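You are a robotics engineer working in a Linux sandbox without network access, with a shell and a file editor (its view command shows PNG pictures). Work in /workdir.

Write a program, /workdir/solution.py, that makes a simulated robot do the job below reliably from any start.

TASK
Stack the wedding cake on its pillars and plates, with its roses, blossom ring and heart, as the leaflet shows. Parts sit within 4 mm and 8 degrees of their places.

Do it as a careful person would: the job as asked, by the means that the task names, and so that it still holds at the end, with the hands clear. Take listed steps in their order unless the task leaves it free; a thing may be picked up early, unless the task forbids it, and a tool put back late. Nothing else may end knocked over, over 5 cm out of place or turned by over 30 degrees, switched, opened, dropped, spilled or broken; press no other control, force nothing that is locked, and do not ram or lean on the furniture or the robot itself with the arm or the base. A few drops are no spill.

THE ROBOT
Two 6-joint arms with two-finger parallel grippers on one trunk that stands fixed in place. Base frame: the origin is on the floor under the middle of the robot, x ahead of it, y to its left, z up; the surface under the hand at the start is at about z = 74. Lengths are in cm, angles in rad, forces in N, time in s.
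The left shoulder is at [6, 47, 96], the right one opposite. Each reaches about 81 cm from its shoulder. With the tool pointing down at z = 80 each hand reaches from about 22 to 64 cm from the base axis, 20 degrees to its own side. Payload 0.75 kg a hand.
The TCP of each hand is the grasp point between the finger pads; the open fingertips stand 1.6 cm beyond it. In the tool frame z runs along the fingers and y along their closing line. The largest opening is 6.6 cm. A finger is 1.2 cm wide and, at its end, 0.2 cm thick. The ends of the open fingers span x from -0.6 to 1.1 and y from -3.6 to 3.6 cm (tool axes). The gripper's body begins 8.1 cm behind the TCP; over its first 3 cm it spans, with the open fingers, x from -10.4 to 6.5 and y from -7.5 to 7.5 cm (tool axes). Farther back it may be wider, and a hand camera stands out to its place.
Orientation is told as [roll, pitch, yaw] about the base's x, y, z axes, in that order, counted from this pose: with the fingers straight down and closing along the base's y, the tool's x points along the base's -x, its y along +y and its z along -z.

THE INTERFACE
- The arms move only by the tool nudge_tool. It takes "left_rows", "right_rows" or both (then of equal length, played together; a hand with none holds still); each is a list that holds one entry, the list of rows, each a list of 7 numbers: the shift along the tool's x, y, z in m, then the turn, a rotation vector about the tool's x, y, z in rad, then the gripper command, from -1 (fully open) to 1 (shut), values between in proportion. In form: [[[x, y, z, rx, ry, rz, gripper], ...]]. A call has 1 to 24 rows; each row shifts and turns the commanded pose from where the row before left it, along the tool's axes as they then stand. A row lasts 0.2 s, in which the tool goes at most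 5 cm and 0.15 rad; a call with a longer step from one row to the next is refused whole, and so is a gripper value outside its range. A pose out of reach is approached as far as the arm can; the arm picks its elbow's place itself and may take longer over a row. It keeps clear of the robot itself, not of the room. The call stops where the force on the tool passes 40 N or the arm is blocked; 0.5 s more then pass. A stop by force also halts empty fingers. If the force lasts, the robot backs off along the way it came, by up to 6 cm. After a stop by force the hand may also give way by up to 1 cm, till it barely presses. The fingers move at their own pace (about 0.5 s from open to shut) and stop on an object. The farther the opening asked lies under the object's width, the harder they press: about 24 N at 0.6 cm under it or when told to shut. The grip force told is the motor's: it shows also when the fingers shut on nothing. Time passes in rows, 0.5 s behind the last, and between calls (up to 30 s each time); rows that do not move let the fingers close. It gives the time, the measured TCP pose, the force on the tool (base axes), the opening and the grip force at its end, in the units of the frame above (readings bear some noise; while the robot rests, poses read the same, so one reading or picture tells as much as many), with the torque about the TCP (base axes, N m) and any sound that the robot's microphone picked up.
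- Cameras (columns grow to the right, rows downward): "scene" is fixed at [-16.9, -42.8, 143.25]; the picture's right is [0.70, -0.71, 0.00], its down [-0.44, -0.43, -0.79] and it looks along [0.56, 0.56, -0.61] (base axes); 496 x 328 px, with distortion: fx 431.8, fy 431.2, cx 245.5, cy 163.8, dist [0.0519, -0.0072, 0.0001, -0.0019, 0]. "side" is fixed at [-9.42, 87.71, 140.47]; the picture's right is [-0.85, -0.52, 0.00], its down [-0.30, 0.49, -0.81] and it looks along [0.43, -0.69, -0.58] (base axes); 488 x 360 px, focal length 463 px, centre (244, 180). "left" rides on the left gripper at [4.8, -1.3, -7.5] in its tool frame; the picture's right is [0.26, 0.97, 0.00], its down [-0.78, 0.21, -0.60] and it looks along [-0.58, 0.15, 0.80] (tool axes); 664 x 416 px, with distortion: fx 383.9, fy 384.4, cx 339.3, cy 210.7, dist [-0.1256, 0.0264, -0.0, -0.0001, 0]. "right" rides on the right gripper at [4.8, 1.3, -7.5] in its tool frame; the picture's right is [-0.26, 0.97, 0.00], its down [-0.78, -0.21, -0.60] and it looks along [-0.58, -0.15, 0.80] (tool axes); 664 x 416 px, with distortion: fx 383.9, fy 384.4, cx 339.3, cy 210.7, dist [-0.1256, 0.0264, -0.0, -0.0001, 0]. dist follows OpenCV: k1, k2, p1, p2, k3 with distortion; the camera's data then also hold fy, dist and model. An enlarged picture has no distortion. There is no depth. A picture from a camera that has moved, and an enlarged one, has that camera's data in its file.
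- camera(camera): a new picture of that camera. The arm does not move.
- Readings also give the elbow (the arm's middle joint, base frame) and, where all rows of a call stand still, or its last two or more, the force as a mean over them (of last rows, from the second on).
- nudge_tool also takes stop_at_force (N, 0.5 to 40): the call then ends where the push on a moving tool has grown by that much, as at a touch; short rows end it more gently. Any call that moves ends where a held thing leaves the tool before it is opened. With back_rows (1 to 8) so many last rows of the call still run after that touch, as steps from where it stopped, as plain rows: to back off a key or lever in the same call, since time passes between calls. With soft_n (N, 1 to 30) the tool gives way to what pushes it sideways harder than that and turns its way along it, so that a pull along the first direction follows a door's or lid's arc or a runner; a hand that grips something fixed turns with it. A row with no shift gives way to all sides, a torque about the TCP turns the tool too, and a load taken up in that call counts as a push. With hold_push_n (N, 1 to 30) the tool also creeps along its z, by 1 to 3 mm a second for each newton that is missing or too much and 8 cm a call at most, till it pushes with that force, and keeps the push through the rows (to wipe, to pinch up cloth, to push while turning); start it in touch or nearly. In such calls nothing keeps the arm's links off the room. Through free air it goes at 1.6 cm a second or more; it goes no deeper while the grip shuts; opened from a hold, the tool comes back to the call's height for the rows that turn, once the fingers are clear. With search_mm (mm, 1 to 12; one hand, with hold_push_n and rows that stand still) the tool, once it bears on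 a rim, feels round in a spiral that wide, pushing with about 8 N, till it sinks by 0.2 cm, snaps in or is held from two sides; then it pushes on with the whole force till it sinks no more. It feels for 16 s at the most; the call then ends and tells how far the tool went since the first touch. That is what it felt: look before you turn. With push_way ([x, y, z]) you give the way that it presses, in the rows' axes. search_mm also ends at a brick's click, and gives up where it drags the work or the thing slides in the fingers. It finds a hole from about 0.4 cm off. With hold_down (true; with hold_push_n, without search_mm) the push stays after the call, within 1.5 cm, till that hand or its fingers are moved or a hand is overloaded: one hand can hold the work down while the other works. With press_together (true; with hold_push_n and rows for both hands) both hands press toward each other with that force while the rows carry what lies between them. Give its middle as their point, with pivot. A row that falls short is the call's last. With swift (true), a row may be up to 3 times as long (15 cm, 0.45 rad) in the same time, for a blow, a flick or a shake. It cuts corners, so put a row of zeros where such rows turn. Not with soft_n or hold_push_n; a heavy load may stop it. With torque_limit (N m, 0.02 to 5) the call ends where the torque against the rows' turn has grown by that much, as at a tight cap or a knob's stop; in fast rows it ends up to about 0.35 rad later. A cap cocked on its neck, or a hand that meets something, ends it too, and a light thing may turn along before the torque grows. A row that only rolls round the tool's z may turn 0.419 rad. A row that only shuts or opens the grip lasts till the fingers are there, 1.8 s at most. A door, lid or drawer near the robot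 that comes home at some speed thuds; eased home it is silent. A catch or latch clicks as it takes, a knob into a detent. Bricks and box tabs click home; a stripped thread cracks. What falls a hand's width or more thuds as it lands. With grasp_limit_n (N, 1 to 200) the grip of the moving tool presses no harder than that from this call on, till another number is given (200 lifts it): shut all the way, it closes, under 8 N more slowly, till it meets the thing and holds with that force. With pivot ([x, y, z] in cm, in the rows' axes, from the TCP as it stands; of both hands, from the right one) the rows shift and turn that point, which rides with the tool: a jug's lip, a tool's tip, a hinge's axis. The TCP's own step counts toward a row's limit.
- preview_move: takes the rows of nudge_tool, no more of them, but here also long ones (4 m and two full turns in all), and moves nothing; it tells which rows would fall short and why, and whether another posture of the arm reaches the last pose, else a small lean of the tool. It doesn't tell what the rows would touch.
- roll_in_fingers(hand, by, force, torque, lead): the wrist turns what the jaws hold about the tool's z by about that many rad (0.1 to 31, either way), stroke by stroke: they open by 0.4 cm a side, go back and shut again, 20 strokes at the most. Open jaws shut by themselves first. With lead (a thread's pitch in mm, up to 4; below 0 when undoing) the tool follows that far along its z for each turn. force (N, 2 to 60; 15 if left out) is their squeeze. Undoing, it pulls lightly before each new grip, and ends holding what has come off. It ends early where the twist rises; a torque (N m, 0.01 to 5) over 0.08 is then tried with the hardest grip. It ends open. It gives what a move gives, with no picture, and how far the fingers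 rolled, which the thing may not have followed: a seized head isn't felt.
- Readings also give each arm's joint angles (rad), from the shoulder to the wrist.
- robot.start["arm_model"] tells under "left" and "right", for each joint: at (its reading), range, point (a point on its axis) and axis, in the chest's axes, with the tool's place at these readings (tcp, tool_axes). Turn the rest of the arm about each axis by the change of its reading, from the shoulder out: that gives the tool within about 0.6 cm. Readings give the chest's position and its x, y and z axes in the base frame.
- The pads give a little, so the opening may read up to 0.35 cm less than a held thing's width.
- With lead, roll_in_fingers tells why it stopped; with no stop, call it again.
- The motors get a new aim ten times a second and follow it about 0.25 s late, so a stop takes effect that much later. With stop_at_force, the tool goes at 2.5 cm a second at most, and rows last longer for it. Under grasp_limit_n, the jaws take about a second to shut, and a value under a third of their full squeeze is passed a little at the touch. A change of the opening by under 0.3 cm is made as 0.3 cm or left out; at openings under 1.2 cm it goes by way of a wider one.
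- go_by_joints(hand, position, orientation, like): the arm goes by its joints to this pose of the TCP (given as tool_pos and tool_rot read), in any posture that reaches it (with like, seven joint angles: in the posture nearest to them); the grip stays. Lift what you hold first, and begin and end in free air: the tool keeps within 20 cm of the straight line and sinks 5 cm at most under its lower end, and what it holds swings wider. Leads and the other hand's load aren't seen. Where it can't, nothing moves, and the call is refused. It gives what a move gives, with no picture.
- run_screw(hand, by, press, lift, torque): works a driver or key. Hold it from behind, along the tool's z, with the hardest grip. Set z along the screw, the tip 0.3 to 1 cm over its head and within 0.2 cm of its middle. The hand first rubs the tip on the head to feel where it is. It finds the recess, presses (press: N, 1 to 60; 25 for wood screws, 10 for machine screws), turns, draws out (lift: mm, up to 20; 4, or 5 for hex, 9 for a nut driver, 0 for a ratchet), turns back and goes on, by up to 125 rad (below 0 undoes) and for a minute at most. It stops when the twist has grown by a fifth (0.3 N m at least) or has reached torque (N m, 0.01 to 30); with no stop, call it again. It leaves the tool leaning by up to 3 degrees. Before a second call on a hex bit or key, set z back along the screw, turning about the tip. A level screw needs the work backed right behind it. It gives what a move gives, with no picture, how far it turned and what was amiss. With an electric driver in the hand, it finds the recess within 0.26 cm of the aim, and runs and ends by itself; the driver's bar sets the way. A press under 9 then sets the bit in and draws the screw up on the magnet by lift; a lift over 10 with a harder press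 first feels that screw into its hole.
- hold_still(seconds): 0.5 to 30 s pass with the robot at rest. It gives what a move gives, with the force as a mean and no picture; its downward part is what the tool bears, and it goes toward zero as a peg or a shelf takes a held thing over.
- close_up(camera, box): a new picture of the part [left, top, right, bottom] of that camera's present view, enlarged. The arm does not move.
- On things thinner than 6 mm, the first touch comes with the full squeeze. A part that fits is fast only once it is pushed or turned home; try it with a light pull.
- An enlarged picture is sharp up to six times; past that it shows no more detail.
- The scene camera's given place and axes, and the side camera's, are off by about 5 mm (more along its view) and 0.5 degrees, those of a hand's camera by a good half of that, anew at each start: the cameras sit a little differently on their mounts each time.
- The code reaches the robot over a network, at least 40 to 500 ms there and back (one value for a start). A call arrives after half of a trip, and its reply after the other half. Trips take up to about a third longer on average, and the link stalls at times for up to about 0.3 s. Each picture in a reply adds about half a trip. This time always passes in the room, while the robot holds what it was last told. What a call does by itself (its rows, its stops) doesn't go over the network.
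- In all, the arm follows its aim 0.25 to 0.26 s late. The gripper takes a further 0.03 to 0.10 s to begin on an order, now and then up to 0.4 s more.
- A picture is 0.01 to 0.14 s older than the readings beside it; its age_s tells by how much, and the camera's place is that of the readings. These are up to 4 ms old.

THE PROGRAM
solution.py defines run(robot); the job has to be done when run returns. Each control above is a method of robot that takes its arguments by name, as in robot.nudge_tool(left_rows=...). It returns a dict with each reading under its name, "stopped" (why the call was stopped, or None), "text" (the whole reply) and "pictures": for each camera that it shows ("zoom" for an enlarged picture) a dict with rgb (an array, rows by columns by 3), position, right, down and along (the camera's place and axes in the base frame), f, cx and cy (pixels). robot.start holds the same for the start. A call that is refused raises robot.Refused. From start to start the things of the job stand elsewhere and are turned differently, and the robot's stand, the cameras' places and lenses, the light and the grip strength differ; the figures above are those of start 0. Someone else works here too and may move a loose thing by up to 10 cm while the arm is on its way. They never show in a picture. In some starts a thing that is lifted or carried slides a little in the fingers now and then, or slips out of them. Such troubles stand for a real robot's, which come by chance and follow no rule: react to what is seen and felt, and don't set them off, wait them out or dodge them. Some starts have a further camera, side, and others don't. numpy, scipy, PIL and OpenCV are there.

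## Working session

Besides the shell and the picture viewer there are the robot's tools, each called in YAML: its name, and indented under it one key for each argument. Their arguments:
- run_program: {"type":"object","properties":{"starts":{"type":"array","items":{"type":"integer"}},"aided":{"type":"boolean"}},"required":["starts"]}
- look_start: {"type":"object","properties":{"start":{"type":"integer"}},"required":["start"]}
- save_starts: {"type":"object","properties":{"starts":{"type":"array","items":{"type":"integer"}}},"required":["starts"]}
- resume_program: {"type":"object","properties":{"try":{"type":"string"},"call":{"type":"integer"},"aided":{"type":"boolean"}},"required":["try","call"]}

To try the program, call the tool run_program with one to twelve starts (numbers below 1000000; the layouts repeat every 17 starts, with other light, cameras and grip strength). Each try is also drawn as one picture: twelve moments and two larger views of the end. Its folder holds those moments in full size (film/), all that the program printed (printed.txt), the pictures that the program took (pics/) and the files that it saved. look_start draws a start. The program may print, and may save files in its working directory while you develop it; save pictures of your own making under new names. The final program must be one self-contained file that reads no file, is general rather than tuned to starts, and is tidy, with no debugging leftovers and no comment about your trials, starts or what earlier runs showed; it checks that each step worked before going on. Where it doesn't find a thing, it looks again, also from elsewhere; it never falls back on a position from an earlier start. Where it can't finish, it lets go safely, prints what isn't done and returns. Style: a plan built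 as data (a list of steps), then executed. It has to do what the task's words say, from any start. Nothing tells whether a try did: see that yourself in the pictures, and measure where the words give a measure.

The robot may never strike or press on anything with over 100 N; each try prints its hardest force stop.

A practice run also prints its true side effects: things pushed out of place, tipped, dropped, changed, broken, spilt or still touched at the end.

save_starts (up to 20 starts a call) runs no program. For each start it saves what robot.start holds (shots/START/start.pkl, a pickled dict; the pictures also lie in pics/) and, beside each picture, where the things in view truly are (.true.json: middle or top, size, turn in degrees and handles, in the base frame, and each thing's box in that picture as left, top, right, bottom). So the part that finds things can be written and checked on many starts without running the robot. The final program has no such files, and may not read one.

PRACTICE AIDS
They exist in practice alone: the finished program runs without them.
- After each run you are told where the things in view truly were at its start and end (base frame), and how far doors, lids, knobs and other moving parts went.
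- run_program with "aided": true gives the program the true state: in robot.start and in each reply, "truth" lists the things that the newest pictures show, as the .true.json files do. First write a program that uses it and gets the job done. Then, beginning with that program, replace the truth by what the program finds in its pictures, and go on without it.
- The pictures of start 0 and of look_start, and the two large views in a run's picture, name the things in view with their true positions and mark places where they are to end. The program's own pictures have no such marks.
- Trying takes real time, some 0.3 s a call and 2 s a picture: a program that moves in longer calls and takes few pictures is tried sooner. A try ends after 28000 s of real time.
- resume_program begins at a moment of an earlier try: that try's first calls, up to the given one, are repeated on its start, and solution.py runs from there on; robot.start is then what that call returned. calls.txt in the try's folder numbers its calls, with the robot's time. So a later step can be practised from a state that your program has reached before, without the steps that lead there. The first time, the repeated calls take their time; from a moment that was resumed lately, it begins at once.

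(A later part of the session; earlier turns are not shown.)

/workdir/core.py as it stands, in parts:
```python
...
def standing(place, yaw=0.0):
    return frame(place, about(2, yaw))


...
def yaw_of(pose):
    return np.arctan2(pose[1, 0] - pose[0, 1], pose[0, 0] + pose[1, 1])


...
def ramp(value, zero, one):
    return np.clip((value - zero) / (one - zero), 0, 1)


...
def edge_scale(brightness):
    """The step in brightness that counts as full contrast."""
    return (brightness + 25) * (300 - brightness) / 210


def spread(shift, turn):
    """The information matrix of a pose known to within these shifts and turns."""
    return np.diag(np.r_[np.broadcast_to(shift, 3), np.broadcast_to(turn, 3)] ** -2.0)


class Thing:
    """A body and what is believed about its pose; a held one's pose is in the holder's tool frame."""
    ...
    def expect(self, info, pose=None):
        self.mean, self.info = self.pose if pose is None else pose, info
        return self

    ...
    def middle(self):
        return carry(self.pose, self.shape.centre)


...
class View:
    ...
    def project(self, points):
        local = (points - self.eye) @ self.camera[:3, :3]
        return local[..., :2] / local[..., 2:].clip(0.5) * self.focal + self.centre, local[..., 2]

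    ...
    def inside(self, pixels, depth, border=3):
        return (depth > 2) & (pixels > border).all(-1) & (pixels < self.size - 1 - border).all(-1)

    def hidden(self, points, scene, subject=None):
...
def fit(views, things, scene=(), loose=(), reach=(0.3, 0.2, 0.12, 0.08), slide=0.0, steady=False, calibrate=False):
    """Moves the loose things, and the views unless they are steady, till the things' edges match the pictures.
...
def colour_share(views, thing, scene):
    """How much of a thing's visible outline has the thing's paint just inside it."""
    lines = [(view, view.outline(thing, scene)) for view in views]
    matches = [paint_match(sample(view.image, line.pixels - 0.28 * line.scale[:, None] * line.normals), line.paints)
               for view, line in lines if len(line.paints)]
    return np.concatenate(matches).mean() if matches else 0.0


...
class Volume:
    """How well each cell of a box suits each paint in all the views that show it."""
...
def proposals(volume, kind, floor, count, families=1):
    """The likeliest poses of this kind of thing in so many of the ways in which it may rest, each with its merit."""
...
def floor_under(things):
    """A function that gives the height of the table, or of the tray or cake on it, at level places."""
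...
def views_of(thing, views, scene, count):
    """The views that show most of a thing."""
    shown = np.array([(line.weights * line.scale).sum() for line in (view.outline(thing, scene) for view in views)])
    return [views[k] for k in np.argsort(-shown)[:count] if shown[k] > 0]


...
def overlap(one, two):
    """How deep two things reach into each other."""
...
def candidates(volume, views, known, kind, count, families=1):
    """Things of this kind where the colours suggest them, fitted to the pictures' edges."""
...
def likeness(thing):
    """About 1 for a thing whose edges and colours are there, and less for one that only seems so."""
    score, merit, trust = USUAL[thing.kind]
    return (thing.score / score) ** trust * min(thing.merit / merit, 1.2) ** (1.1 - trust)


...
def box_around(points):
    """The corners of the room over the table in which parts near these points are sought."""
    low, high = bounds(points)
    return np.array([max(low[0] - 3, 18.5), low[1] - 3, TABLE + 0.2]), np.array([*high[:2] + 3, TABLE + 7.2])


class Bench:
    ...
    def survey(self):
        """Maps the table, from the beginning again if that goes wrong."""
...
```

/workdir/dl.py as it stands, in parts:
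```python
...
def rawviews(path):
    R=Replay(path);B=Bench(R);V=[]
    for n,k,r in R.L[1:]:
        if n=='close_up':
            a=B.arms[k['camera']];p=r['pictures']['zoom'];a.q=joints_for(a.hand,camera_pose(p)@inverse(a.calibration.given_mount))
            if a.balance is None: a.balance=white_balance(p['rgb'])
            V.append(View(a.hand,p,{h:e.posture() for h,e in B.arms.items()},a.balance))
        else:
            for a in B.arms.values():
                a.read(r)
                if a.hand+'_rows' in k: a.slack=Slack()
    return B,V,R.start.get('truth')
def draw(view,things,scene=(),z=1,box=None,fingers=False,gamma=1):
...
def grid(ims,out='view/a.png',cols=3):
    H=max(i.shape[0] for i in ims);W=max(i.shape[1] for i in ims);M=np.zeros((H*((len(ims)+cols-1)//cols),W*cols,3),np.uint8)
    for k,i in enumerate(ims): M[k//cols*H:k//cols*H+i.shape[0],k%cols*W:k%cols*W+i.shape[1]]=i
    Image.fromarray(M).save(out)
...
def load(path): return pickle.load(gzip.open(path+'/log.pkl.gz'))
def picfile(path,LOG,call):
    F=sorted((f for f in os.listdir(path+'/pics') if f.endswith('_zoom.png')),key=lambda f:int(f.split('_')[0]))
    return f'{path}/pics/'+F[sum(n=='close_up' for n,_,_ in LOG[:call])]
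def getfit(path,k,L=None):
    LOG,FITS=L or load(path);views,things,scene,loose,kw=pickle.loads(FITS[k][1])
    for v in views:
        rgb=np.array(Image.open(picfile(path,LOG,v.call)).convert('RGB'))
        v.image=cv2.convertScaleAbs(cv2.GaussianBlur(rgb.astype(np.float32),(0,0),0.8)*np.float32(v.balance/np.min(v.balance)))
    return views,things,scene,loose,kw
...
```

View /workdir/runs/036_start1096/film.png

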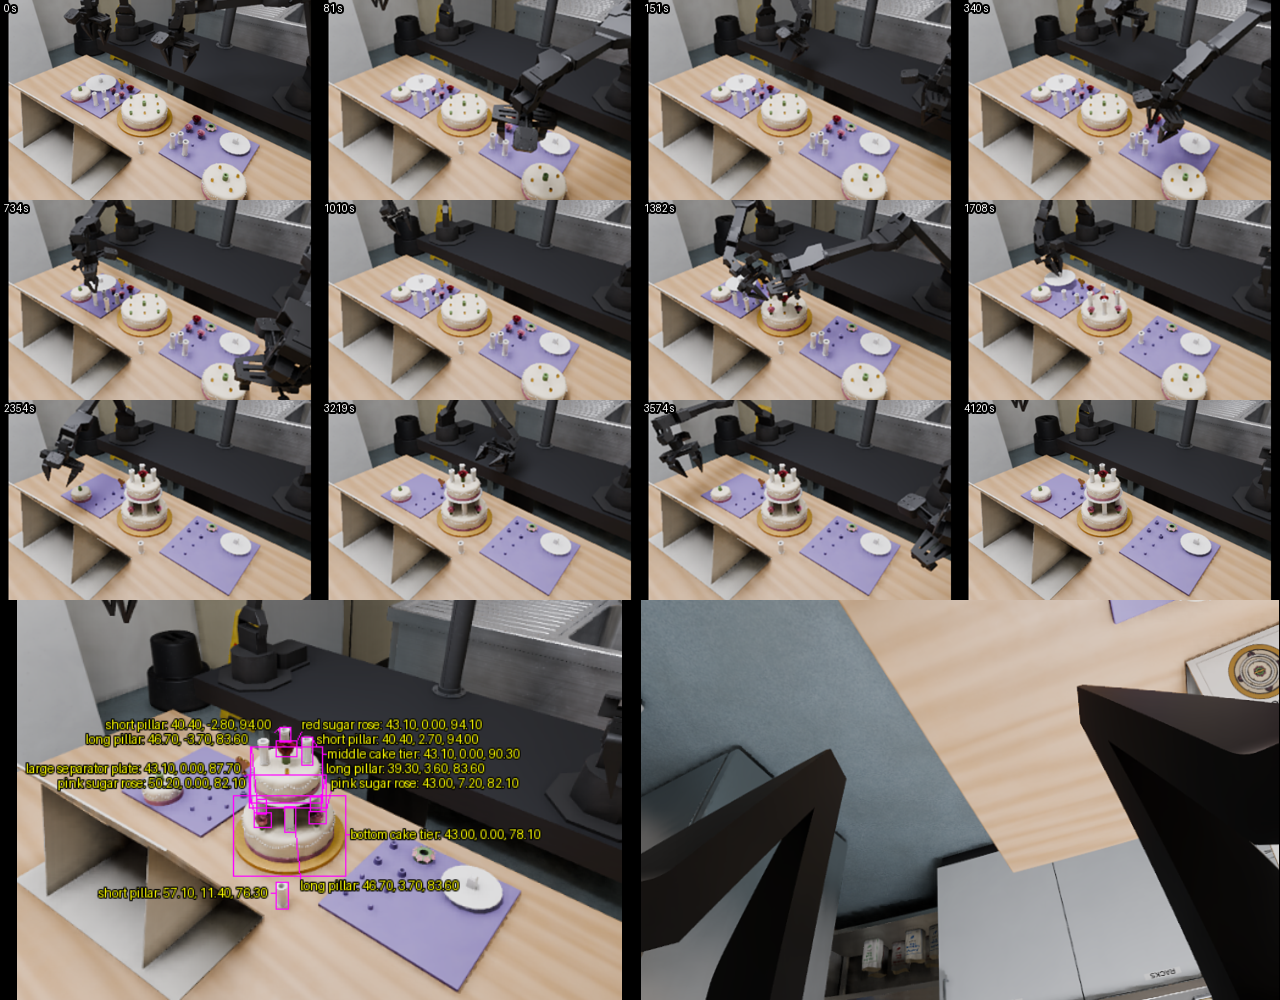

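```bash
cd /workdir; cat > t107.py <<'EOF'
from dl import *
path='runs/036_start1096'
things,cal=pickle.load(open(path+'/survey.pkl','rb'))
for t in things: print(t.kind,t.place,round(yaw_of(t.pose)*57.3),round(t.score,2))
P=Thing('short',standing([57.2,11.3,74.0]))
print([(t.kind,round(overlap(P,t),2)) for t in things if overlap(P,t)>-1 and overlap(P,t)!=0])
L=load(path)
for k in range(0,5):
    views,th,scene,loose,kw=getfit(path,k,L);print(k,L[1][k][0],len(views),len(scene),sum(v.inside(*v.project(P.middle)) and not v.hidden(P.middle[None],scene)[0] for v in views))
views,th,scene,loose,kw=getfit(path,1,L);fit(views,th,scene,loose,**kw)
some=views_of(P,views,scene,12);print(len(some))
grid([draw(v,[P]+[t for t in scene if t.kind=='leaflet'],scene,z=0.6) for v in some],cols=3)
EOF
python t107.py; sed -n 1,10p runs/036_start1096/notes.txt | cut -c1-250
```

```text
bottom [43.05 -0.15 74.01] 0 0.54
left tray [41.09 28.76 73.93] 2 0.67
right tray [ 43.16 -26.79  73.98] 3 0.57
leaflet [ 63.88 -11.39  73.92] 5 0.52
middle [52.59 39.74 74.78] 5 0.64
top [ 51.17 -30.42  74.74] -2 0.51
large [ 38.59 -32.34  74.88] 3 0.57
pink [39.17 18.4  74.82] 0 0.26
red [33.55 18.12 74.83] 1 0.36
pink [ 40.43 -16.26  74.78] 0 0.27
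pink [38.97 23.46 74.72] 4 0.24
pink [ 40.67 -21.41  74.81] 1 0.22
ring [32.26 24.04 74.83] 4 0.65
red [ 34.75 -16.42  74.96] 3 0.28
long [ 50.22 -14.18  74.91] 2 0.56
long [ 50.76 -21.12  74.9 ] -3 0.51
short [ 45.74 -21.38  74.88] 3 0.52
short [ 44.02 -15.06  74.89] -4 0.59
long [49.25 18.51 74.87] -1 0.55
small [34.1  34.58 74.87] 1 0.51
heart [ 35.06 -21.79  74.96] 93 0.5
long [49.06 23.74 74.87] 4 0.53
short [45.58 19.3  74.88] 1 0.55
[('leaflet', np.float32(-0.1))]
0 195 18 2 7
1 195 18 4 7
2 275 10 23 4
3 310 10 23 3
4 336 1 23 0
7
147 SURVEY missing ['short'] [43.05 -0.15 74.01] -0.4159284932649159 edge 28.59429397908282
147 TROUBLE not all parts were found []
150 EVERYWHERE
195    fit#0 18 bot 0.51/441 moved [-1.53 -6.91  0.06 -0.03  0.07  1.  ] slack [ 0.3  -0.89 -0.59 -0.15  0.03 -0.11]
195    fit#1 18 bot 0.51/445 lef 0.56/250 rig 0.60/258 moved [-0.12  0.37 -0.11 -0.08 -0.01 -0.07] slack [-0.77 -0.01  0.4  -0.28  0.01 -0.19]
252 AFAR
275    fit#2 10 bot 0.49/61 lef 0.61/61 rig 0.20/4 sma 0.47/37 mid 0.70/149 rin 0.62/23 lon 0.61/51 moved [-0.39 -1.69  0.57 -0.01  0.28  1.57] slack [-0.41 -0.33  0.86 -0.13 -0.19 -0.16]
310    fit#3 10 bot 0.62/111 lef 0.30/18 rig 0.57/91 lar 0.67/48 top 0.59/84 sma 0.58/8 mid 0.48/41 lon 0.43/28 moved [-0.39 -1.69  0.57 -0.01  0.28  1.57] slack [ 1.46 -0.07  2.07  0.24 -0.14 -0.07]
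332 INSPECT
332 FOUND [('short', array([45.58, 19.3 , 74.92]), 0), ('long', array([49.06, 23.71, 74.86]), 0)] missing ['short']
```

View /workdir/view/a.png

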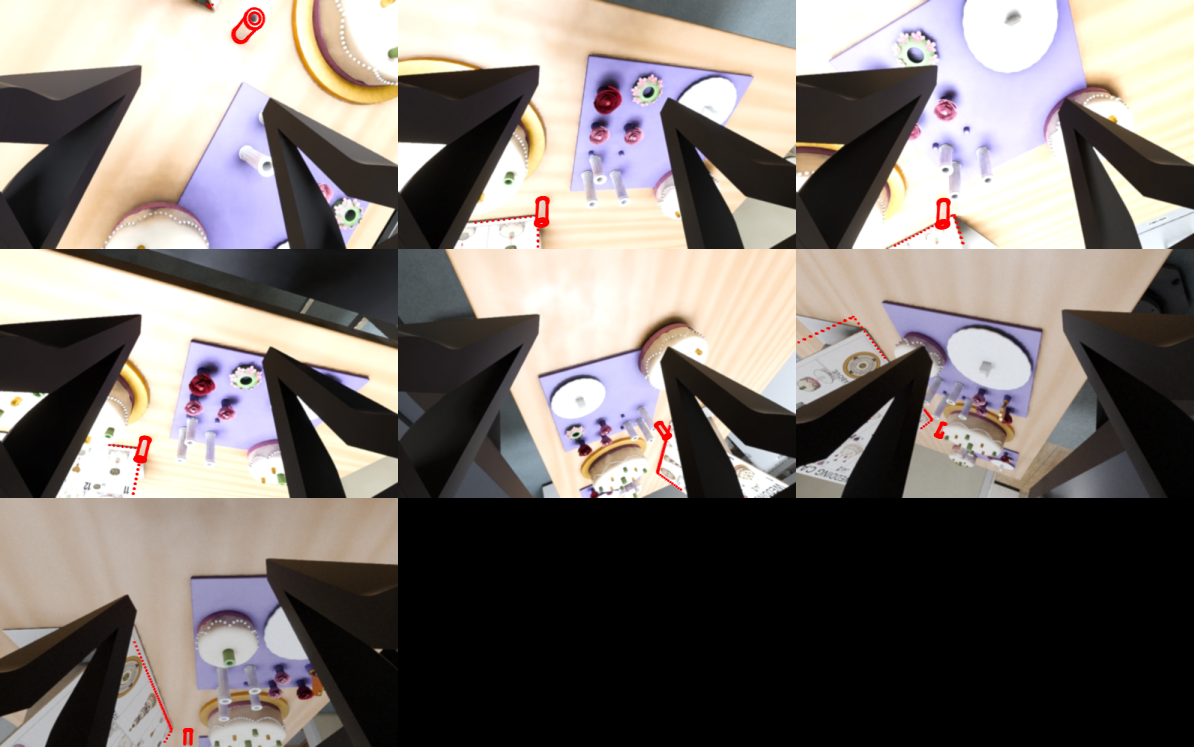

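```bash
cd /workdir; cat src/d_vision.py
```

```text
# ---------------------------------------------------------------- pictures and model fitting

def ramp(value, zero, one):
    return np.clip((value - zero) / (one - zero), 0, 1)


def hue_and_tint(colours):
    """Hue in degrees (red 0, blue 90) and its strength, with the camera's tone curve undone."""
    light = np.log((colours + np.float32(14)) / (np.float32(272) - colours))
    redness, blueness = light[..., 0] - light[..., 1], light[..., 2] - light[..., 1]
    return np.degrees(np.arctan2(blueness, redness)), np.hypot(redness, blueness)


def paint_match(colours, paints):
    """How well each row of colours suits that row's paint, from 0 to 1."""
    hue, tint = hue_and_tint(colours)
    middle, width, least, most = PAINT_RANGES[paints].T.reshape(4, -1, *[1] * (hue.ndim - 1))
    return ramp(abs(hue - middle), width + 10, width) * ramp(tint, least / 2 - 0.01, least) * ramp(tint, 2 * most, most)


def edge_scale(brightness):
    """The step in brightness that counts as full contrast."""
    return (brightness + 25) * (300 - brightness) / 210


def spread(shift, turn):
    """The information matrix of a pose known to within these shifts and turns."""
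    return np.diag(np.r_[np.broadcast_to(shift, 3), np.broadcast_to(turn, 3)] ** -2.0)


class Thing:
    """A body and what is believed about its pose; a held one's pose is in the holder's tool frame."""

    def __init__(self, kind, pose, holder=None):
        self.kind, self.shape, self.pose, self.holder = kind, SHAPES[kind], pose, holder
        self.expect(spread(0.1, 0.02))
        self.score = self.seen = self.merit = 0.0
        self.seat = self.origin = None
        self.covariance = np.eye(6)

    def expect(self, info, pose=None):
        self.mean, self.info = self.pose if pose is None else pose, info
        return self

    def error(self):
        return twist_between(self.mean, self.pose)

    def update(self, step):
        self.pose = twisted(self.pose, step)

    @property
    def place(self):
        return self.pose[:3, 3]

    @property
    def middle(self):
        return carry(self.pose, self.shape.centre)


class Slack:
    """The small error of an arm's calibration in one posture."""

    def __init__(self, shift=0.12, turn=0.003, mean=np.zeros(6)):
        self.mean, self.twist, self.info = mean, mean, spread(shift, turn)

    def error(self):
        return self.twist - self.mean

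    def update(self, step):
        self.twist = self.twist + step


@dataclass
class Posture:
    """An arm's state while a picture was taken."""
    calibration: Calibration
    q: np.ndarray
    opening: float
    slack: Slack

    def tool(self):
        return twisted(self.calibration.tool(self.q), self.slack.twist)


@dataclass
class Outline:
    """Points on the visible edges of a thing in one picture."""
    points: np.ndarray
    pixels: np.ndarray
    normals: np.ndarray
    scale: np.ndarray
    paints: np.ndarray
    weights: np.ndarray


def fingers_of(hand, opening):
    return [Thing("finger+", frame([0, opening / 2, 0]), hand), Thing("finger-", frame([0, -opening / 2, 0]), hand)]


def sample(image, pixels):
    pixels = pixels.astype(np.float32)
    flat = pixels.reshape(len(pixels), -1, 2)
    values = cv2.remap(image, flat, None, cv2.INTER_LINEAR, borderMode=cv2.BORDER_REPLICATE)
    return np.float32(values).reshape(pixels.shape[:-1] + image.shape[2:])


class View:
    """An undistorted picture of a hand's camera."""

    def __init__(self, hand, picture, postures, balance):
        self.hand, self.postures, self.balance = hand, postures, balance
        soft = cv2.GaussianBlur(picture["rgb"].astype(np.float32), (0, 0), 0.8)
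        self.image = cv2.convertScaleAbs(soft * np.float32(balance / np.min(balance)))
        self.focal, self.centre = picture["f"], np.array([picture["cx"], picture["cy"]]) - 0.5
        self.size = np.array(self.image.shape[1::-1])
        self.grippers = [finger for name, posture in postures.items() for finger in fingers_of(name, posture.opening)]
        self.grippers.append(Thing("hand", frame(), OTHER[hand]))
        self.refresh()

    def refresh(self):
        self.tools = {hand: posture.tool() for hand, posture in self.postures.items()}
        self.camera = self.tools[self.hand] @ self.postures[self.hand].calibration.mount()
        self.eye = self.camera[:3, 3]

    def pose_of(self, thing):
        return self.tools[thing.holder] @ thing.pose if thing.holder else thing.pose

    def project(self, points):
        local = (points - self.eye) @ self.camera[:3, :3]
        return local[..., :2] / local[..., 2:].clip(0.5) * self.focal + self.centre, local[..., 2]

    def rays(self, pixels):
        flat = (np.asarray(pixels, float) - self.centre) / self.focal
        return unit(np.concatenate([flat, np.ones_like(flat[..., :1])], -1) @ self.camera[:3, :3].T)

    def inside(self, pixels, depth, border=3):
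        return (depth > 2) & (pixels > border).all(-1) & (pixels < self.size - 1 - border).all(-1)

    def hidden(self, points, scene, subject=None):
        hidden = np.zeros(len(points), bool)
        bodies = [*self.grippers, *scene]
        poses = np.array([self.pose_of(body) for body in bodies])
        towards = np.array([carry(pose, body.shape.centre) for pose, body in zip(poses, bodies)]) - self.eye
        along = unit(points - self.eye) @ towards.T
        radii = np.array([body.shape.radius for body in bodies]) + 0.1
        for index in np.flatnonzero(((towards ** 2).sum(1) - along.clip(0) ** 2 < radii ** 2).any(0)):
            body, back, rest = bodies[index], inverse(poses[index]), np.flatnonzero(~hidden)
            margin = 0.08 if index < len(self.grippers) and body is not subject else -0.025
            hidden[rest] = body.shape.hides(carry(back, self.eye), carry(back, points[rest]), margin)
        return hidden

    def open_pixels(self, shrink):
        """A mask, smaller than the picture, of where it looks down on the table past the grippers."""
        width, rows = self.size // 6
        pixels = (np.dstack(np.meshgrid(np.arange(width), np.arange(rows))) + 0.5) * self.size / [width, rows] - 0.5
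        rays = self.rays(pixels.reshape(-1, 2))
        free = (rays[:, 2] < -0.3) & ~self.hidden(self.eye + 25 * rays, [Thing("stand", frame())])
        return cv2.resize(cv2.erode(np.float32(free).reshape(rows, width), np.ones((2, 2))), tuple(self.size // shrink))

    def blot(self, layer, pose, solid, shrink):
        """Sets a layer, smaller than the picture, to zero where this solid shows."""
        corners, depth = self.project(carry(pose, solid.rings.reshape(-1, 3)))
        if depth.max() > 2:
            hull = cv2.convexHull(np.int32(np.round(corners / shrink)))
            cv2.fillConvexPoly(layer, hull, 0)
            cv2.polylines(layer, [hull], True, 0, 2)

    def outline(self, thing, scene=()):
        pose, edges = self.pose_of(thing), thing.shape.edges
        gaze = carry(inverse(pose), self.eye) - edges[:, :3]
        one, two = (gaze * edges[:, 6:9]).sum(1) > 0, (gaze * edges[:, 9:12]).sum(1) > 0
        edges = edges[(one != two) | (one & (edges[:, 12] > 0))]
        points = carry(pose, edges[:, :3])
        pixels, depth = self.project(points)
        keep = self.inside(pixels, depth)
        for tier in scene if thing.kind == "ring" else ():
            if tier.kind == "top":  # the ring's bore cannot be told from a socket that stands in it
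                apart_from = tier.shape.distance(carry(inverse(self.pose_of(tier)), points), 1.0) > 0.9
                keep &= apart_from | (edges[:, 13] != PAINTS.index("dark"))
        keep = np.flatnonzero(keep)
        if len(keep):
            known = any(thing is body for body in [*self.grippers, *scene])
            keep = keep[~self.hidden(points[keep], scene if known else [*scene, thing], thing)]
        edges, points, pixels, scale = edges[keep], points[keep], pixels[keep], self.focal / depth[keep]
        along = (self.project(points + 0.01 * edges[:, 3:6] @ pose[:3, :3].T)[0] - pixels) / 0.01
        outward = self.project(points + 0.01 * (edges[:, 6:9] + edges[:, 9:12]) @ pose[:3, :3].T)[0] - pixels
        normals = unit(along[:, ::-1] * [1, -1])
        normals *= np.where((normals * outward).sum(1) < 0, -1, 1)[:, None]
        weights = edges[:, 14] * (np.linalg.norm(along, axis=1) / scale).clip(0, 1)
        return Outline(points, pixels, normals, scale, edges[:, 13].astype(int), weights)

    def seek(self, line, reach, shift=0.0):
        """For each outline point: how far out the likeliest edge lies, in pixels, and how clear it is."""
        reach = np.maximum(reach * line.scale, 2.2)
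        half = int(min(reach.max(), 40)) + 5
        steps = np.arange(-half, half + 1)
        across = line.normals[:, None, None] * steps[:, None, None]
        beside = (line.normals[:, ::-1] * [1, -1])[:, None, None] * np.array([-1.0, 0, 1])[:, None]
        strip = sample(self.image, (line.pixels + shift)[:, None, None] + across + beside)
        profile = strip.mean(2)
        rise = np.zeros(profile.shape[:2])
        rise[:, 1:-1] = np.linalg.norm(profile[:, 2:] - profile[:, :-2], axis=-1)
        drift = np.linalg.norm(strip[:, :, 2] - strip[:, :, 0], axis=-1)
        contrast = rise / edge_scale(ndimage.uniform_filter1d(profile.mean(-1), 5, axis=1))
        clear = contrast ** 2 / (contrast ** 2 + 0.05 ** 2) * rise ** 2 / (rise ** 2 + 2 * drift ** 2 + 1e-6)
        clear *= 0.15 + 0.85 * paint_match(np.roll(profile, 2, 1), line.paints)
        peak = (rise > np.roll(rise, 1, 1)) & (rise >= np.roll(rise, -1, 1)) & (abs(steps) <= reach[:, None] + 1)
        merit = peak * clear * contrast ** 0.3 * np.exp(-(steps / reach[:, None]) ** 2)
        rows, best = np.arange(len(reach)), merit.argmax(1).clip(1, 2 * half - 1)
        before, at, after = (rise[rows, best + k] for k in (-1, 0, 1))
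        fine = (0.5 * (before - after) / np.minimum(before - 2 * at + after, -1e-6)).clip(-0.5, 0.5)
        offset = steps[best] + fine + (line.normals * shift).sum(1)
        return offset, clear[rows, best] * peak[rows, best]

    def slide(self, line, reach):
        """The shift in pixels, within the reach in cm, that best lays an outline on the picture's edges."""
        scale = np.median(line.scale)
        shrink = max(1.0, scale / 22)
        span = int(np.ceil(reach * scale / shrink))
        spots = line.pixels / shrink
        corner = np.floor(spots.min(0)) - span - 4
        width, height = (np.ceil(spots.max(0)) + span + 5 - corner).astype(int)
        soft = cv2.GaussianBlur(self.image, (0, 0), 0.4 * shrink) if shrink > 1.3 else self.image
        patch = sample(soft, (np.dstack(np.meshgrid(np.arange(width), np.arange(height))) + corner) * shrink)
        edges = edge_maps(patch)
        paints = {paint: 0.15 + 0.85 * paint_match(patch[None], np.array([paint]))[0] for paint in set(line.paints)}
        bins = np.round(np.arctan2(line.normals[:, 1], line.normals[:, 0]) / np.pi * 8).astype(int) % 8
        first = np.round(spots - corner).astype(int) - span
        inner = np.round(spots - corner - 2 * line.normals).astype(int) - span
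        size = 2 * span + 1
        total = np.zeros((size, size), np.float32)
        for (x, y), (u, v), slot, paint, weight in zip(first, inner, bins, line.paints, line.weights):
            total += weight * edges[slot][y:y + size, x:x + size] * paints[paint][v:v + size, u:u + size]
        shifts = np.dstack(np.meshgrid(np.arange(size), np.arange(size))) - span
        total *= 1 - 0.15 * (shifts ** 2).sum(-1) / span ** 2
        return shifts.reshape(-1, 2)[total.argmax()] * shrink


def edge_maps(image):
    """How clear an edge there is at each pixel, for eight directions."""
    level = edge_scale(cv2.blur(image.mean(-1), (5, 5)))
    gx, gy = (cv2.Sobel(image, cv2.CV_32F, *order, scale=0.25) / level[..., None] for order in ((1, 0), (0, 1)))
    xx, xy, yy = (gx * gx).sum(-1), (gx * gy).sum(-1), (gy * gy).sum(-1)
    maps = []
    for angle in np.arange(8) * np.pi / 8:
        c, s = np.float32(np.cos(angle)), np.float32(np.sin(angle))
        power = (c * c * xx + 2 * c * s * xy + s * s * yy).clip(0)
        maps.append(power / (power + 0.08 ** 2) * (power / (xx + yy + 1e-9)) ** 3)
    return maps


def fit(views, things, scene=(), loose=(), reach=(0.3, 0.2, 0.12, 0.08), slide=0.0, steady=False, calibrate=False):
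    """Moves the loose things, and the views unless they are steady, till the things' edges match the pictures.

    Sets each thing's score (the share of its visible outline that was found) and covariance.
    """
    postures = [view.postures[hand] for view in views for hand in HANDS
                if hand == view.hand or any(thing.holder == hand for thing in things)]
    blocks = list(loose) + ([] if steady else [posture.slack for posture in postures])
    blocks = list(dict.fromkeys(blocks + [posture.calibration for posture in postures if calibrate]))
    ends = np.cumsum([0] + [len(item.info) for item in blocks])
    columns = {item: np.arange(ends[k], ends[k + 1]) for k, item in enumerate(blocks)}
    prior = np.zeros((ends[-1], ends[-1]))
    for item in blocks:
        prior[np.ix_(columns[item], columns[item])] = item.info
    scene = list(dict.fromkeys([*scene, *things]))
    for stage, distance in enumerate(reach):
        terms = []
        for view in views:
            fingers = [part for part in view.grippers if calibrate and part.holder == view.hand]
            for thing in [*things, *fingers]:
                line = view.outline(thing, scene)
                if len(line.weights) < 4:
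                    continue
                sliding = slide and stage == 0 and line.weights.sum() > 1.5
                offset, clear = view.seek(line, distance, view.slide(line, slide) if sliding else 0.0)
                terms.append((thing, line, offset, clear, *derivatives(view, thing, line, columns)))
        bias = np.concatenate([item.error() for item in blocks]) if blocks else np.zeros(0)
        step = np.zeros(ends[-1])
        for tolerance in (slide + distance if stage == 0 else distance) * np.array([1.0, 0.6, 0.4, 0.3]):
            normal, pull = prior.copy(), -prior @ bias
            for thing, line, offset, clear, index, slope in terms:
                miss = (offset - slope @ step[index]) / np.maximum(tolerance * line.scale, 0.7)
                weight = line.weights * clear / (1 + miss ** 2) ** 2 / 0.4 / (0.4 ** 2 + (0.012 * line.scale) ** 2)
                normal[np.ix_(index, index)] += slope.T @ (slope * weight[:, None])
                pull[index] += slope.T @ (weight * offset)
            step = np.linalg.solve(normal, pull)
        for item in blocks:
            item.update(step[columns[item]])
        for view in views if not steady else ():
            view.refresh()
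    covariance = np.linalg.inv(normal)
    for thing in things:
        found = thing.seen = 0.0
        for subject, line, offset, clear, index, slope in terms:
            if subject is thing:
                miss = (offset - slope @ step[index]) / np.maximum(0.05 * line.scale, 1.1)
                found += (line.weights * clear * np.exp(-0.5 * miss ** 2)).sum()
                thing.seen += line.weights.sum()
        thing.score = found / (thing.seen + 0.5)
        if thing in columns:
            thing.covariance = covariance[np.ix_(columns[thing], columns[thing])]


def derivatives(view, thing, line, columns):
    """Which unknowns move an outline across itself in the picture, and by how many pixels each."""
    flat = (line.pixels - view.centre) / view.focal
    push = (np.c_[line.normals, -(line.normals * flat).sum(1)] * line.scale[:, None]) @ view.camera[:3, :3].T
    parts = {}

    def lever(origin):
        return np.c_[push, cross(line.points - origin, push)]

    def add(item, slope):
        if item in columns:
            parts[item] = parts.get(item, 0) + slope

    own = lever(view.pose_of(thing)[:3, 3])
    add(thing, own @ np.kron(np.eye(2), view.tools[thing.holder][:3, :3]) if thing.holder else own)
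    for hand, sign in [(view.hand, -1)] + ([(thing.holder, 1)] if thing.holder else []):
        posture, slope = view.postures[hand], sign * lever(view.tools[hand][:3, 3])
        add(posture.slack, slope)
        if posture.calibration in columns:
            joints, seat = posture.calibration.sensitivity(posture.q)
            add(posture.calibration, slope @ (joints + seat if sign < 0 else joints))
    if not parts:
        return np.zeros(0, int), np.zeros((len(push), 0))
    return np.concatenate([columns[item] for item in parts]), np.hstack(list(parts.values()))


def fit_from(guesses, views, thing, scene, info, **options):
    """Fits a thing from each of these poses and keeps the best result, an earlier one if they are nearly alike."""
    results = []
    for guess in guesses:
        thing.pose = guess
        fit(views, [thing], scene, [thing.expect(info)], steady=True, **options)
        results.append((thing.score * (1 if results else 1.04), thing.score, thing.pose))
    _, thing.score, thing.pose = max(results, key=lambda result: result[0])


def colour_share(views, thing, scene):
    """How much of a thing's visible outline has the thing's paint just inside it."""
    lines = [(view, view.outline(thing, scene)) for view in views]
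    matches = [paint_match(sample(view.image, line.pixels - 0.28 * line.scale[:, None] * line.normals), line.paints)
               for view, line in lines if len(line.paints)]
    return np.concatenate(matches).mean() if matches else 0.0
```

```bash
cd /workdir; cat > t108.py <<'EOF'
from dl import *
path='runs/036_start1096';L=load(path)
P=Thing('short',standing([57.2,11.3,74.0]))
ims=[]
for k in (1,2,3):
    views,th,scene,loose,kw=getfit(path,k,L);fit(views,th,scene,loose,**kw)
    for v in views_of(P,views,scene,5):
        raw=np.array(Image.open(picfile(path,L[0],v.call)).convert('RGB'));u,w=v.project(P.middle)[0].astype(int)
        pad=lambda im:cv2.resize(np.pad(im,((60,60),(60,60),(0,0)))[w:w+120,u:u+120],None,fx=1.6,fy=1.6)
        print(k,v.hand,v.call,v.balance,np.linalg.norm(v.eye-P.middle).round(),raw[np.clip(w,0,415),np.clip(u-25,0,663)],raw[np.clip(w,0,415),np.clip(u,0,663)])
        ims+=[pad(raw),pad(v.image)]
    vol=Volume(views,*box_around(P.place+np.array([[-4,-4,0],[4,4,0.]])),0.3,[t for t in scene if 'tray' not in t.kind])
    print('proposals',[(round(float(m),2),p[:3,3]) for m,p in proposals(vol,'short',floor_under(scene),3)])
    for t in candidates(vol,views,scene,'short',3): print('  ',t.place,t.score,t.merit,likeness(t))
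    Q=Thing('short',P.pose).expect(spread([0.6, 0.6, 0.15], [0.02, 0.02, 0.3]));some=views_of(Q,views,scene,8);fit(some,[Q],scene,[Q],reach=(0.5, 0.3, 0.2, 0.12),steady=True);print(' true',Q.place,Q.score,Q.seen,colour_share(some,Q,scene))
grid(ims,cols=6)
EOF
python t108.py
```

```text
1 left 161 [1. 1. 1.] 26.0 [255 254 240] [252 229 207]
1 left 154 [1. 1. 1.] 41.0 [253 234 204] [233 207 187]
1 left 156 [1. 1. 1.] 41.0 [255 255 255] [255 230 211]
1 left 170 [1. 1. 1.] 47.0 [255 255 255] [232 204 181]
1 left 166 [1. 1. 1.] 64.0 [178 163 174] [219 195 175]
proposals [(0.14, array([53.2, 11.2, 74. ])), (0.13, array([58.6, 11.2, 74. ])), (0.13, array([52.6, 12.4, 74. ]))]
   [53.   11.06 74.01] 0.08456052428515413 0.1440819950604981 0.1424613355234174
   [58.77 11.15 73.82] 0.160197631683416 0.1341889516704462 0.24090118356244478
   [52.52 12.3  73.91] 0.10773829356064062 0.12791443599218677 0.16990123465551896
 true [57.22 11.2  74.01] 0.4269746524835865 118.06264980623955 0.86786956
2 left 274 [1. 1. 1.] 22.0 [255 255 245] [227 195 167]
2 left 260 [1. 1. 1.] 28.0 [254 254 246] [237 210 189]
2 left 269 [1. 1. 1.] 33.0 [255 254 233] [249 219 195]
2 left 253 [1. 1. 1.] 51.0 [255 255 234] [235 209 192]
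proposals [(0.15, array([62.8, 16.6, 74. ])), (0.14, array([56.5,  7.9, 74. ])), (0.13, array([57.7, 10.9, 74. ]))]
   [62.86 16.68 74.02] 0.08492238953578428 0.14996435290033172 0.1444168774309553
   [56.44  7.67 73.74] 0.036248711815068724 0.11198573545976119 0.06510906123650961
   [57.4  11.12 74.1 ] 0.3958761031057655 0.10509090985764158 0.4889548380364755
 true [57.27 11.12 74.05] 0.39830356001794187 73.39648790931665 0.81358176
3 right 303 [0.99 1.   1.01] 65.0 [206 187 168] [182 167 158]
3 right 293 [0.99 1.   1.01] 83.0 [205 184 167] [188 174 164]
3 right 289 [0.99 1.   1.01] 76.0 [198 176 155] [182 168 159]
3 right 301 [0.99 1.   1.01] 80.0 [198 179 161] [176 163 153]
proposals []
 true [57.31 10.9  74.  ] 0.5840989366066497 53.63989350005371 0.99907696
```

View /workdir/view/a.png

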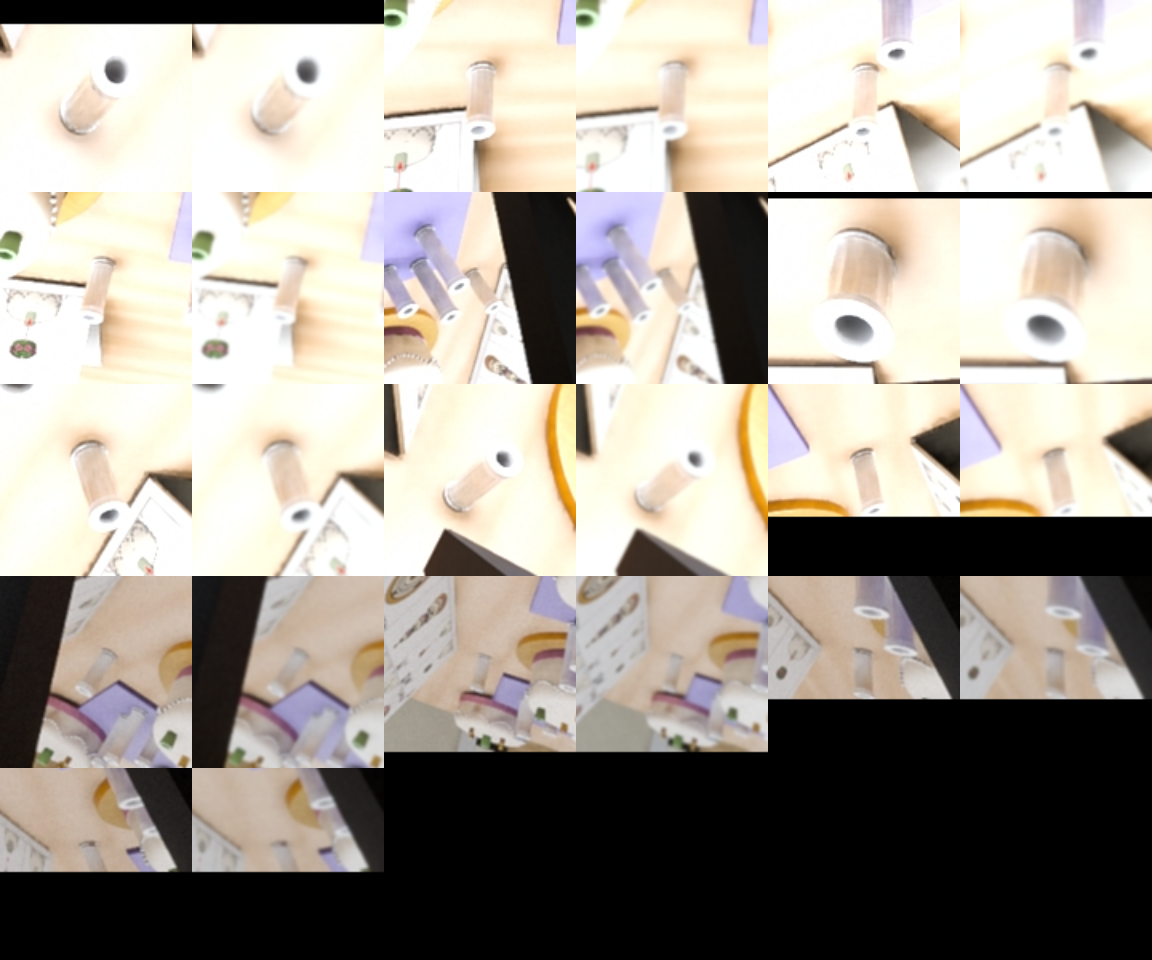

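```bash
cd /workdir; cat > t109.py <<'EOF'
from dl import *
import glob
R=[]
for path in sorted(glob.glob('runs/03[1-6]_*')+glob.glob('runs/02[6-9]_*')):
    if not os.path.exists(path+'/log.pkl.gz') or not os.path.exists(path+'/pics'): continue
    LOG=load(path)[0];F=sorted((f for f in os.listdir(path+'/pics') if f.endswith('_zoom.png')),key=lambda f:int(f.split('_')[0]))
    calls=[(i,k) for i,(n,k,r) in enumerate(LOG) if n=='close_up'][:30];S={'left':[],'right':[]}
    for f,(i,k) in zip(F,calls):
        im=cv2.imread(path+'/pics/'+f);S[k['camera']].append((im[...,1]>250).mean())
    R.append((path[5:],*[(round(float(np.mean(S[h])),2),round(float(np.max(S[h])),2)) for h in S]))
R.sort(key=lambda r:-max(r[1][0],r[2][0]));print(len(R))
for r in R[:25]: print(r)
EOF
python t109.py; cat > t110.py <<'EOF'
from dl import *
path='runs/036_start1096';LOG=load(path)[0]
ims=[]
for i,(n,k,r) in enumerate(LOG[:200]):
    if n=='close_up' and k['camera']=='left':
        im=cv2.resize(np.array(Image.open(picfile(path,LOG,i)).convert('RGB')),None,fx=0.3,fy=0.3,interpolation=cv2.INTER_AREA);cv2.putText(im,str(i),(80,118),0,0.5,(255,0,0),1);ims.append(im)
grid(ims,cols=6)
EOF
python t110.py
```

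```text
84
('036_start1096', (0.26, 0.46), (0.0, 0.0))
('027_start75', (0.0, 0.0), (0.04, 0.08))
('026_start71', (0.03, 0.09), (0.03, 0.08))
('033_start1074', (0.0, 0.0), (0.03, 0.07))
('026_start76', (0.0, 0.05), (0.02, 0.12))
('028_start90', (0.02, 0.07), (0.0, 0.0))
('036_start1097', (0.02, 0.08), (0.0, 0.01))
('036_start1101', (0.0, 0.0), (0.02, 0.08))
('036_start1105', (0.02, 0.08), (0.0, 0.0))
('026_start70', (0.01, 0.05), (0.0, 0.01))
('027_start74', (0.01, 0.07), (0.0, 0.0))
('028_start88', (0.01, 0.08), (0.01, 0.08))
('031_start1056', (0.0, 0.0), (0.01, 0.06))
('032_start1062', (0.0, 0.0), (0.01, 0.04))
('032_start1064', (0.01, 0.07), (0.0, 0.01))
('032_start1070', (0.0, 0.02), (0.01, 0.08))
('032_start1071', (0.0, 0.0), (0.01, 0.06))
('033_start1066', (0.0, 0.0), (0.01, 0.03))
('033_start1070', (0.0, 0.02), (0.01, 0.05))
('033_start1071', (0.0, 0.0), (0.01, 0.06))
('035_start1095', (0.01, 0.08), (0.0, 0.0))
('036_start1098', (0.0, 0.0), (0.01, 0.06))
('026_start61', (0.0, 0.0), (0.0, 0.0))
('026_start62', (0.0, 0.0), (0.0, 0.04))
('026_start63', (0.0, 0.0), (0.0, 0.0))
```

View /workdir/view/a.png

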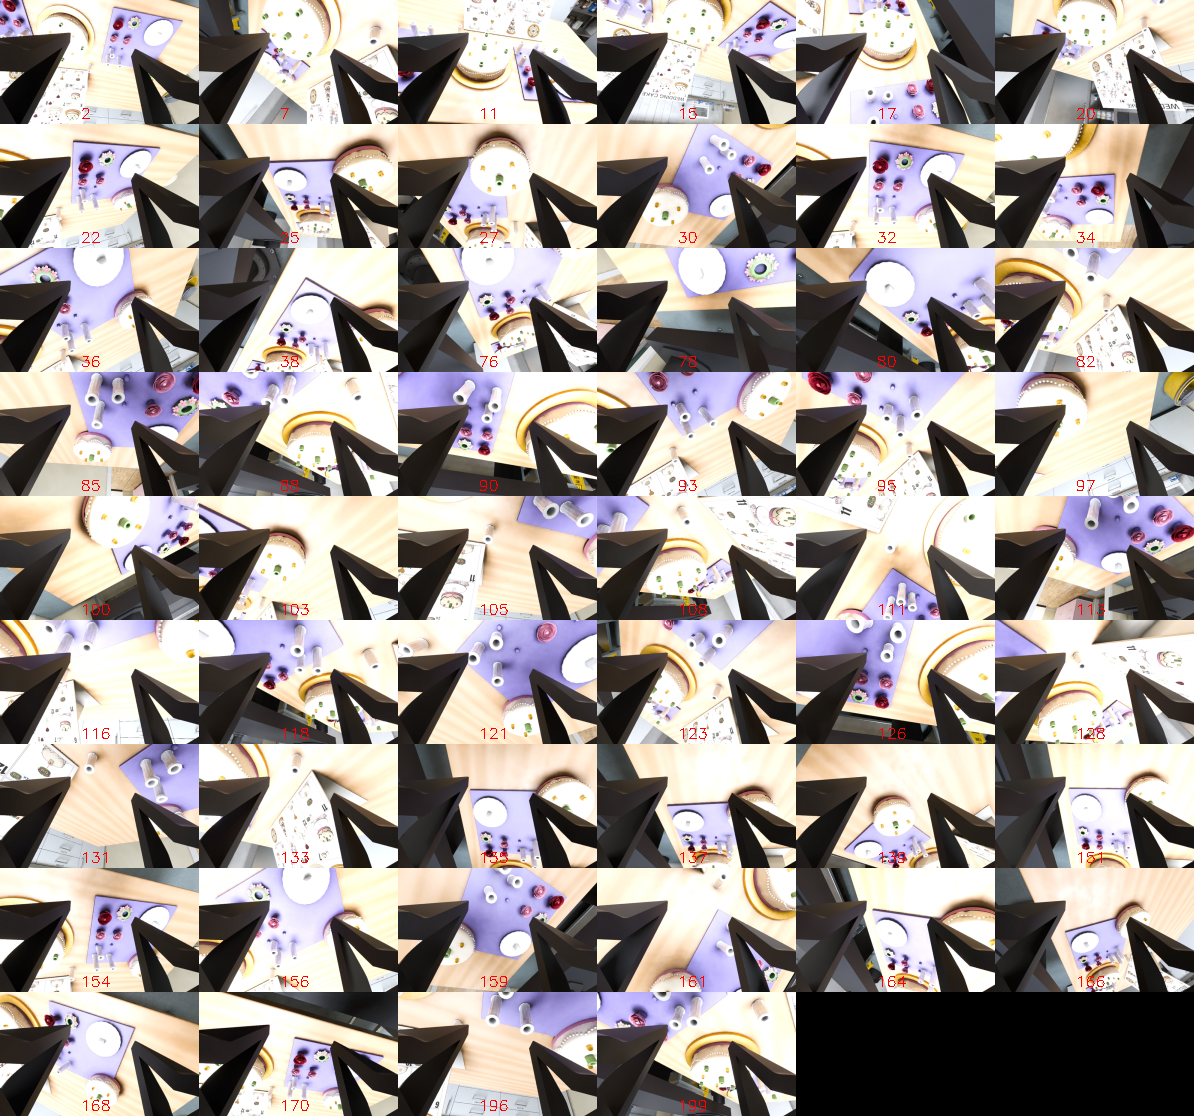

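```bash
cd /workdir; cat t97.py; cat > t111.py <<'EOF'
from dl import *
import core
path='runs/036_start1096';L=load(path)
views,th,scene,loose,kw=getfit(path,1,L);v2=getfit(path,2,L)[0]
def sil(view,shrink,k=13):
    im=np.float32(cv2.resize(view.image,tuple(view.size//2),interpolation=cv2.INTER_AREA))
    level=edge_scale(cv2.blur(im.mean(-1),(5,5)))
    g=np.sqrt(sum((cv2.Sobel(im,cv2.CV_32F,*o,scale=0.25)**2).sum(-1) for o in ((1,0),(0,1))))/level
    return g
def sil2(view,shrink,k=13):
    im=np.float32(cv2.resize(view.image,tuple(view.size//shrink),interpolation=cv2.INTER_AREA))
    step=np.linalg.norm(cv2.morphologyEx(im,cv2.MORPH_GRADIENT,np.ones((2,2))),axis=-1)/edge_scale(im.mean(-1))
    return cv2.morphologyEx(ramp(step,0.12,0.3),cv2.MORPH_CLOSE,cv2.getStructuringElement(cv2.MORPH_ELLIPSE,(k,k)))
ims=[]
V=[v for v in views if v.call in (161,154,156,170)]+[v for v in v2 if v.call in (274,260)]+[v for v in views if v.hand=='right'][:2]
for v in V:
    ims+=[cv2.resize(v.image,(298,186),interpolation=cv2.INTER_AREA),cv2.resize(np.uint8(np.dstack([sil2(v,3)]*3)*255),(298,186))]
grid(ims,cols=4)
EOF
python t111.py
```

```text
from dl import *
import core
def setup(path,k):
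    views,things,scene,loose,kw=getfit(path,k);fit(views,things,scene,loose,**kw);return views,list(scene)
if __name__=='__main__':
    views,scene=setup('runs/032_start1066',135)
    box=box_around(np.array([[22,-15,75],[45,8,75.]]))
    vol=Volume(views,*box,0.3,[t for t in scene if 'tray' not in t.kind])
    for m,p in proposals(vol,'heart',floor_under(scene),6): print(round(m,2),carry(p,SHAPES['heart'].centre),round(lean_of(p)*57))
    C=candidates(vol,views,scene,'heart',6)
    for t in C: print(t.middle,round(lean_of(t.pose)*57),'%.2f %.2f like %.2f'%(t.score,t.merit,likeness(t)))
    ims=[]
    for v in views:
        c=v.project(np.array([33.7,-5.5,75.1]))[0];c=c.clip([90,80],v.size-[90,80])
        ims.append(draw(v,sorted(C,key=likeness)[-1:],scene,z=2,box=[*(c-[90,80]),*(c+[90,80])]))
    grid(ims,cols=4)
```

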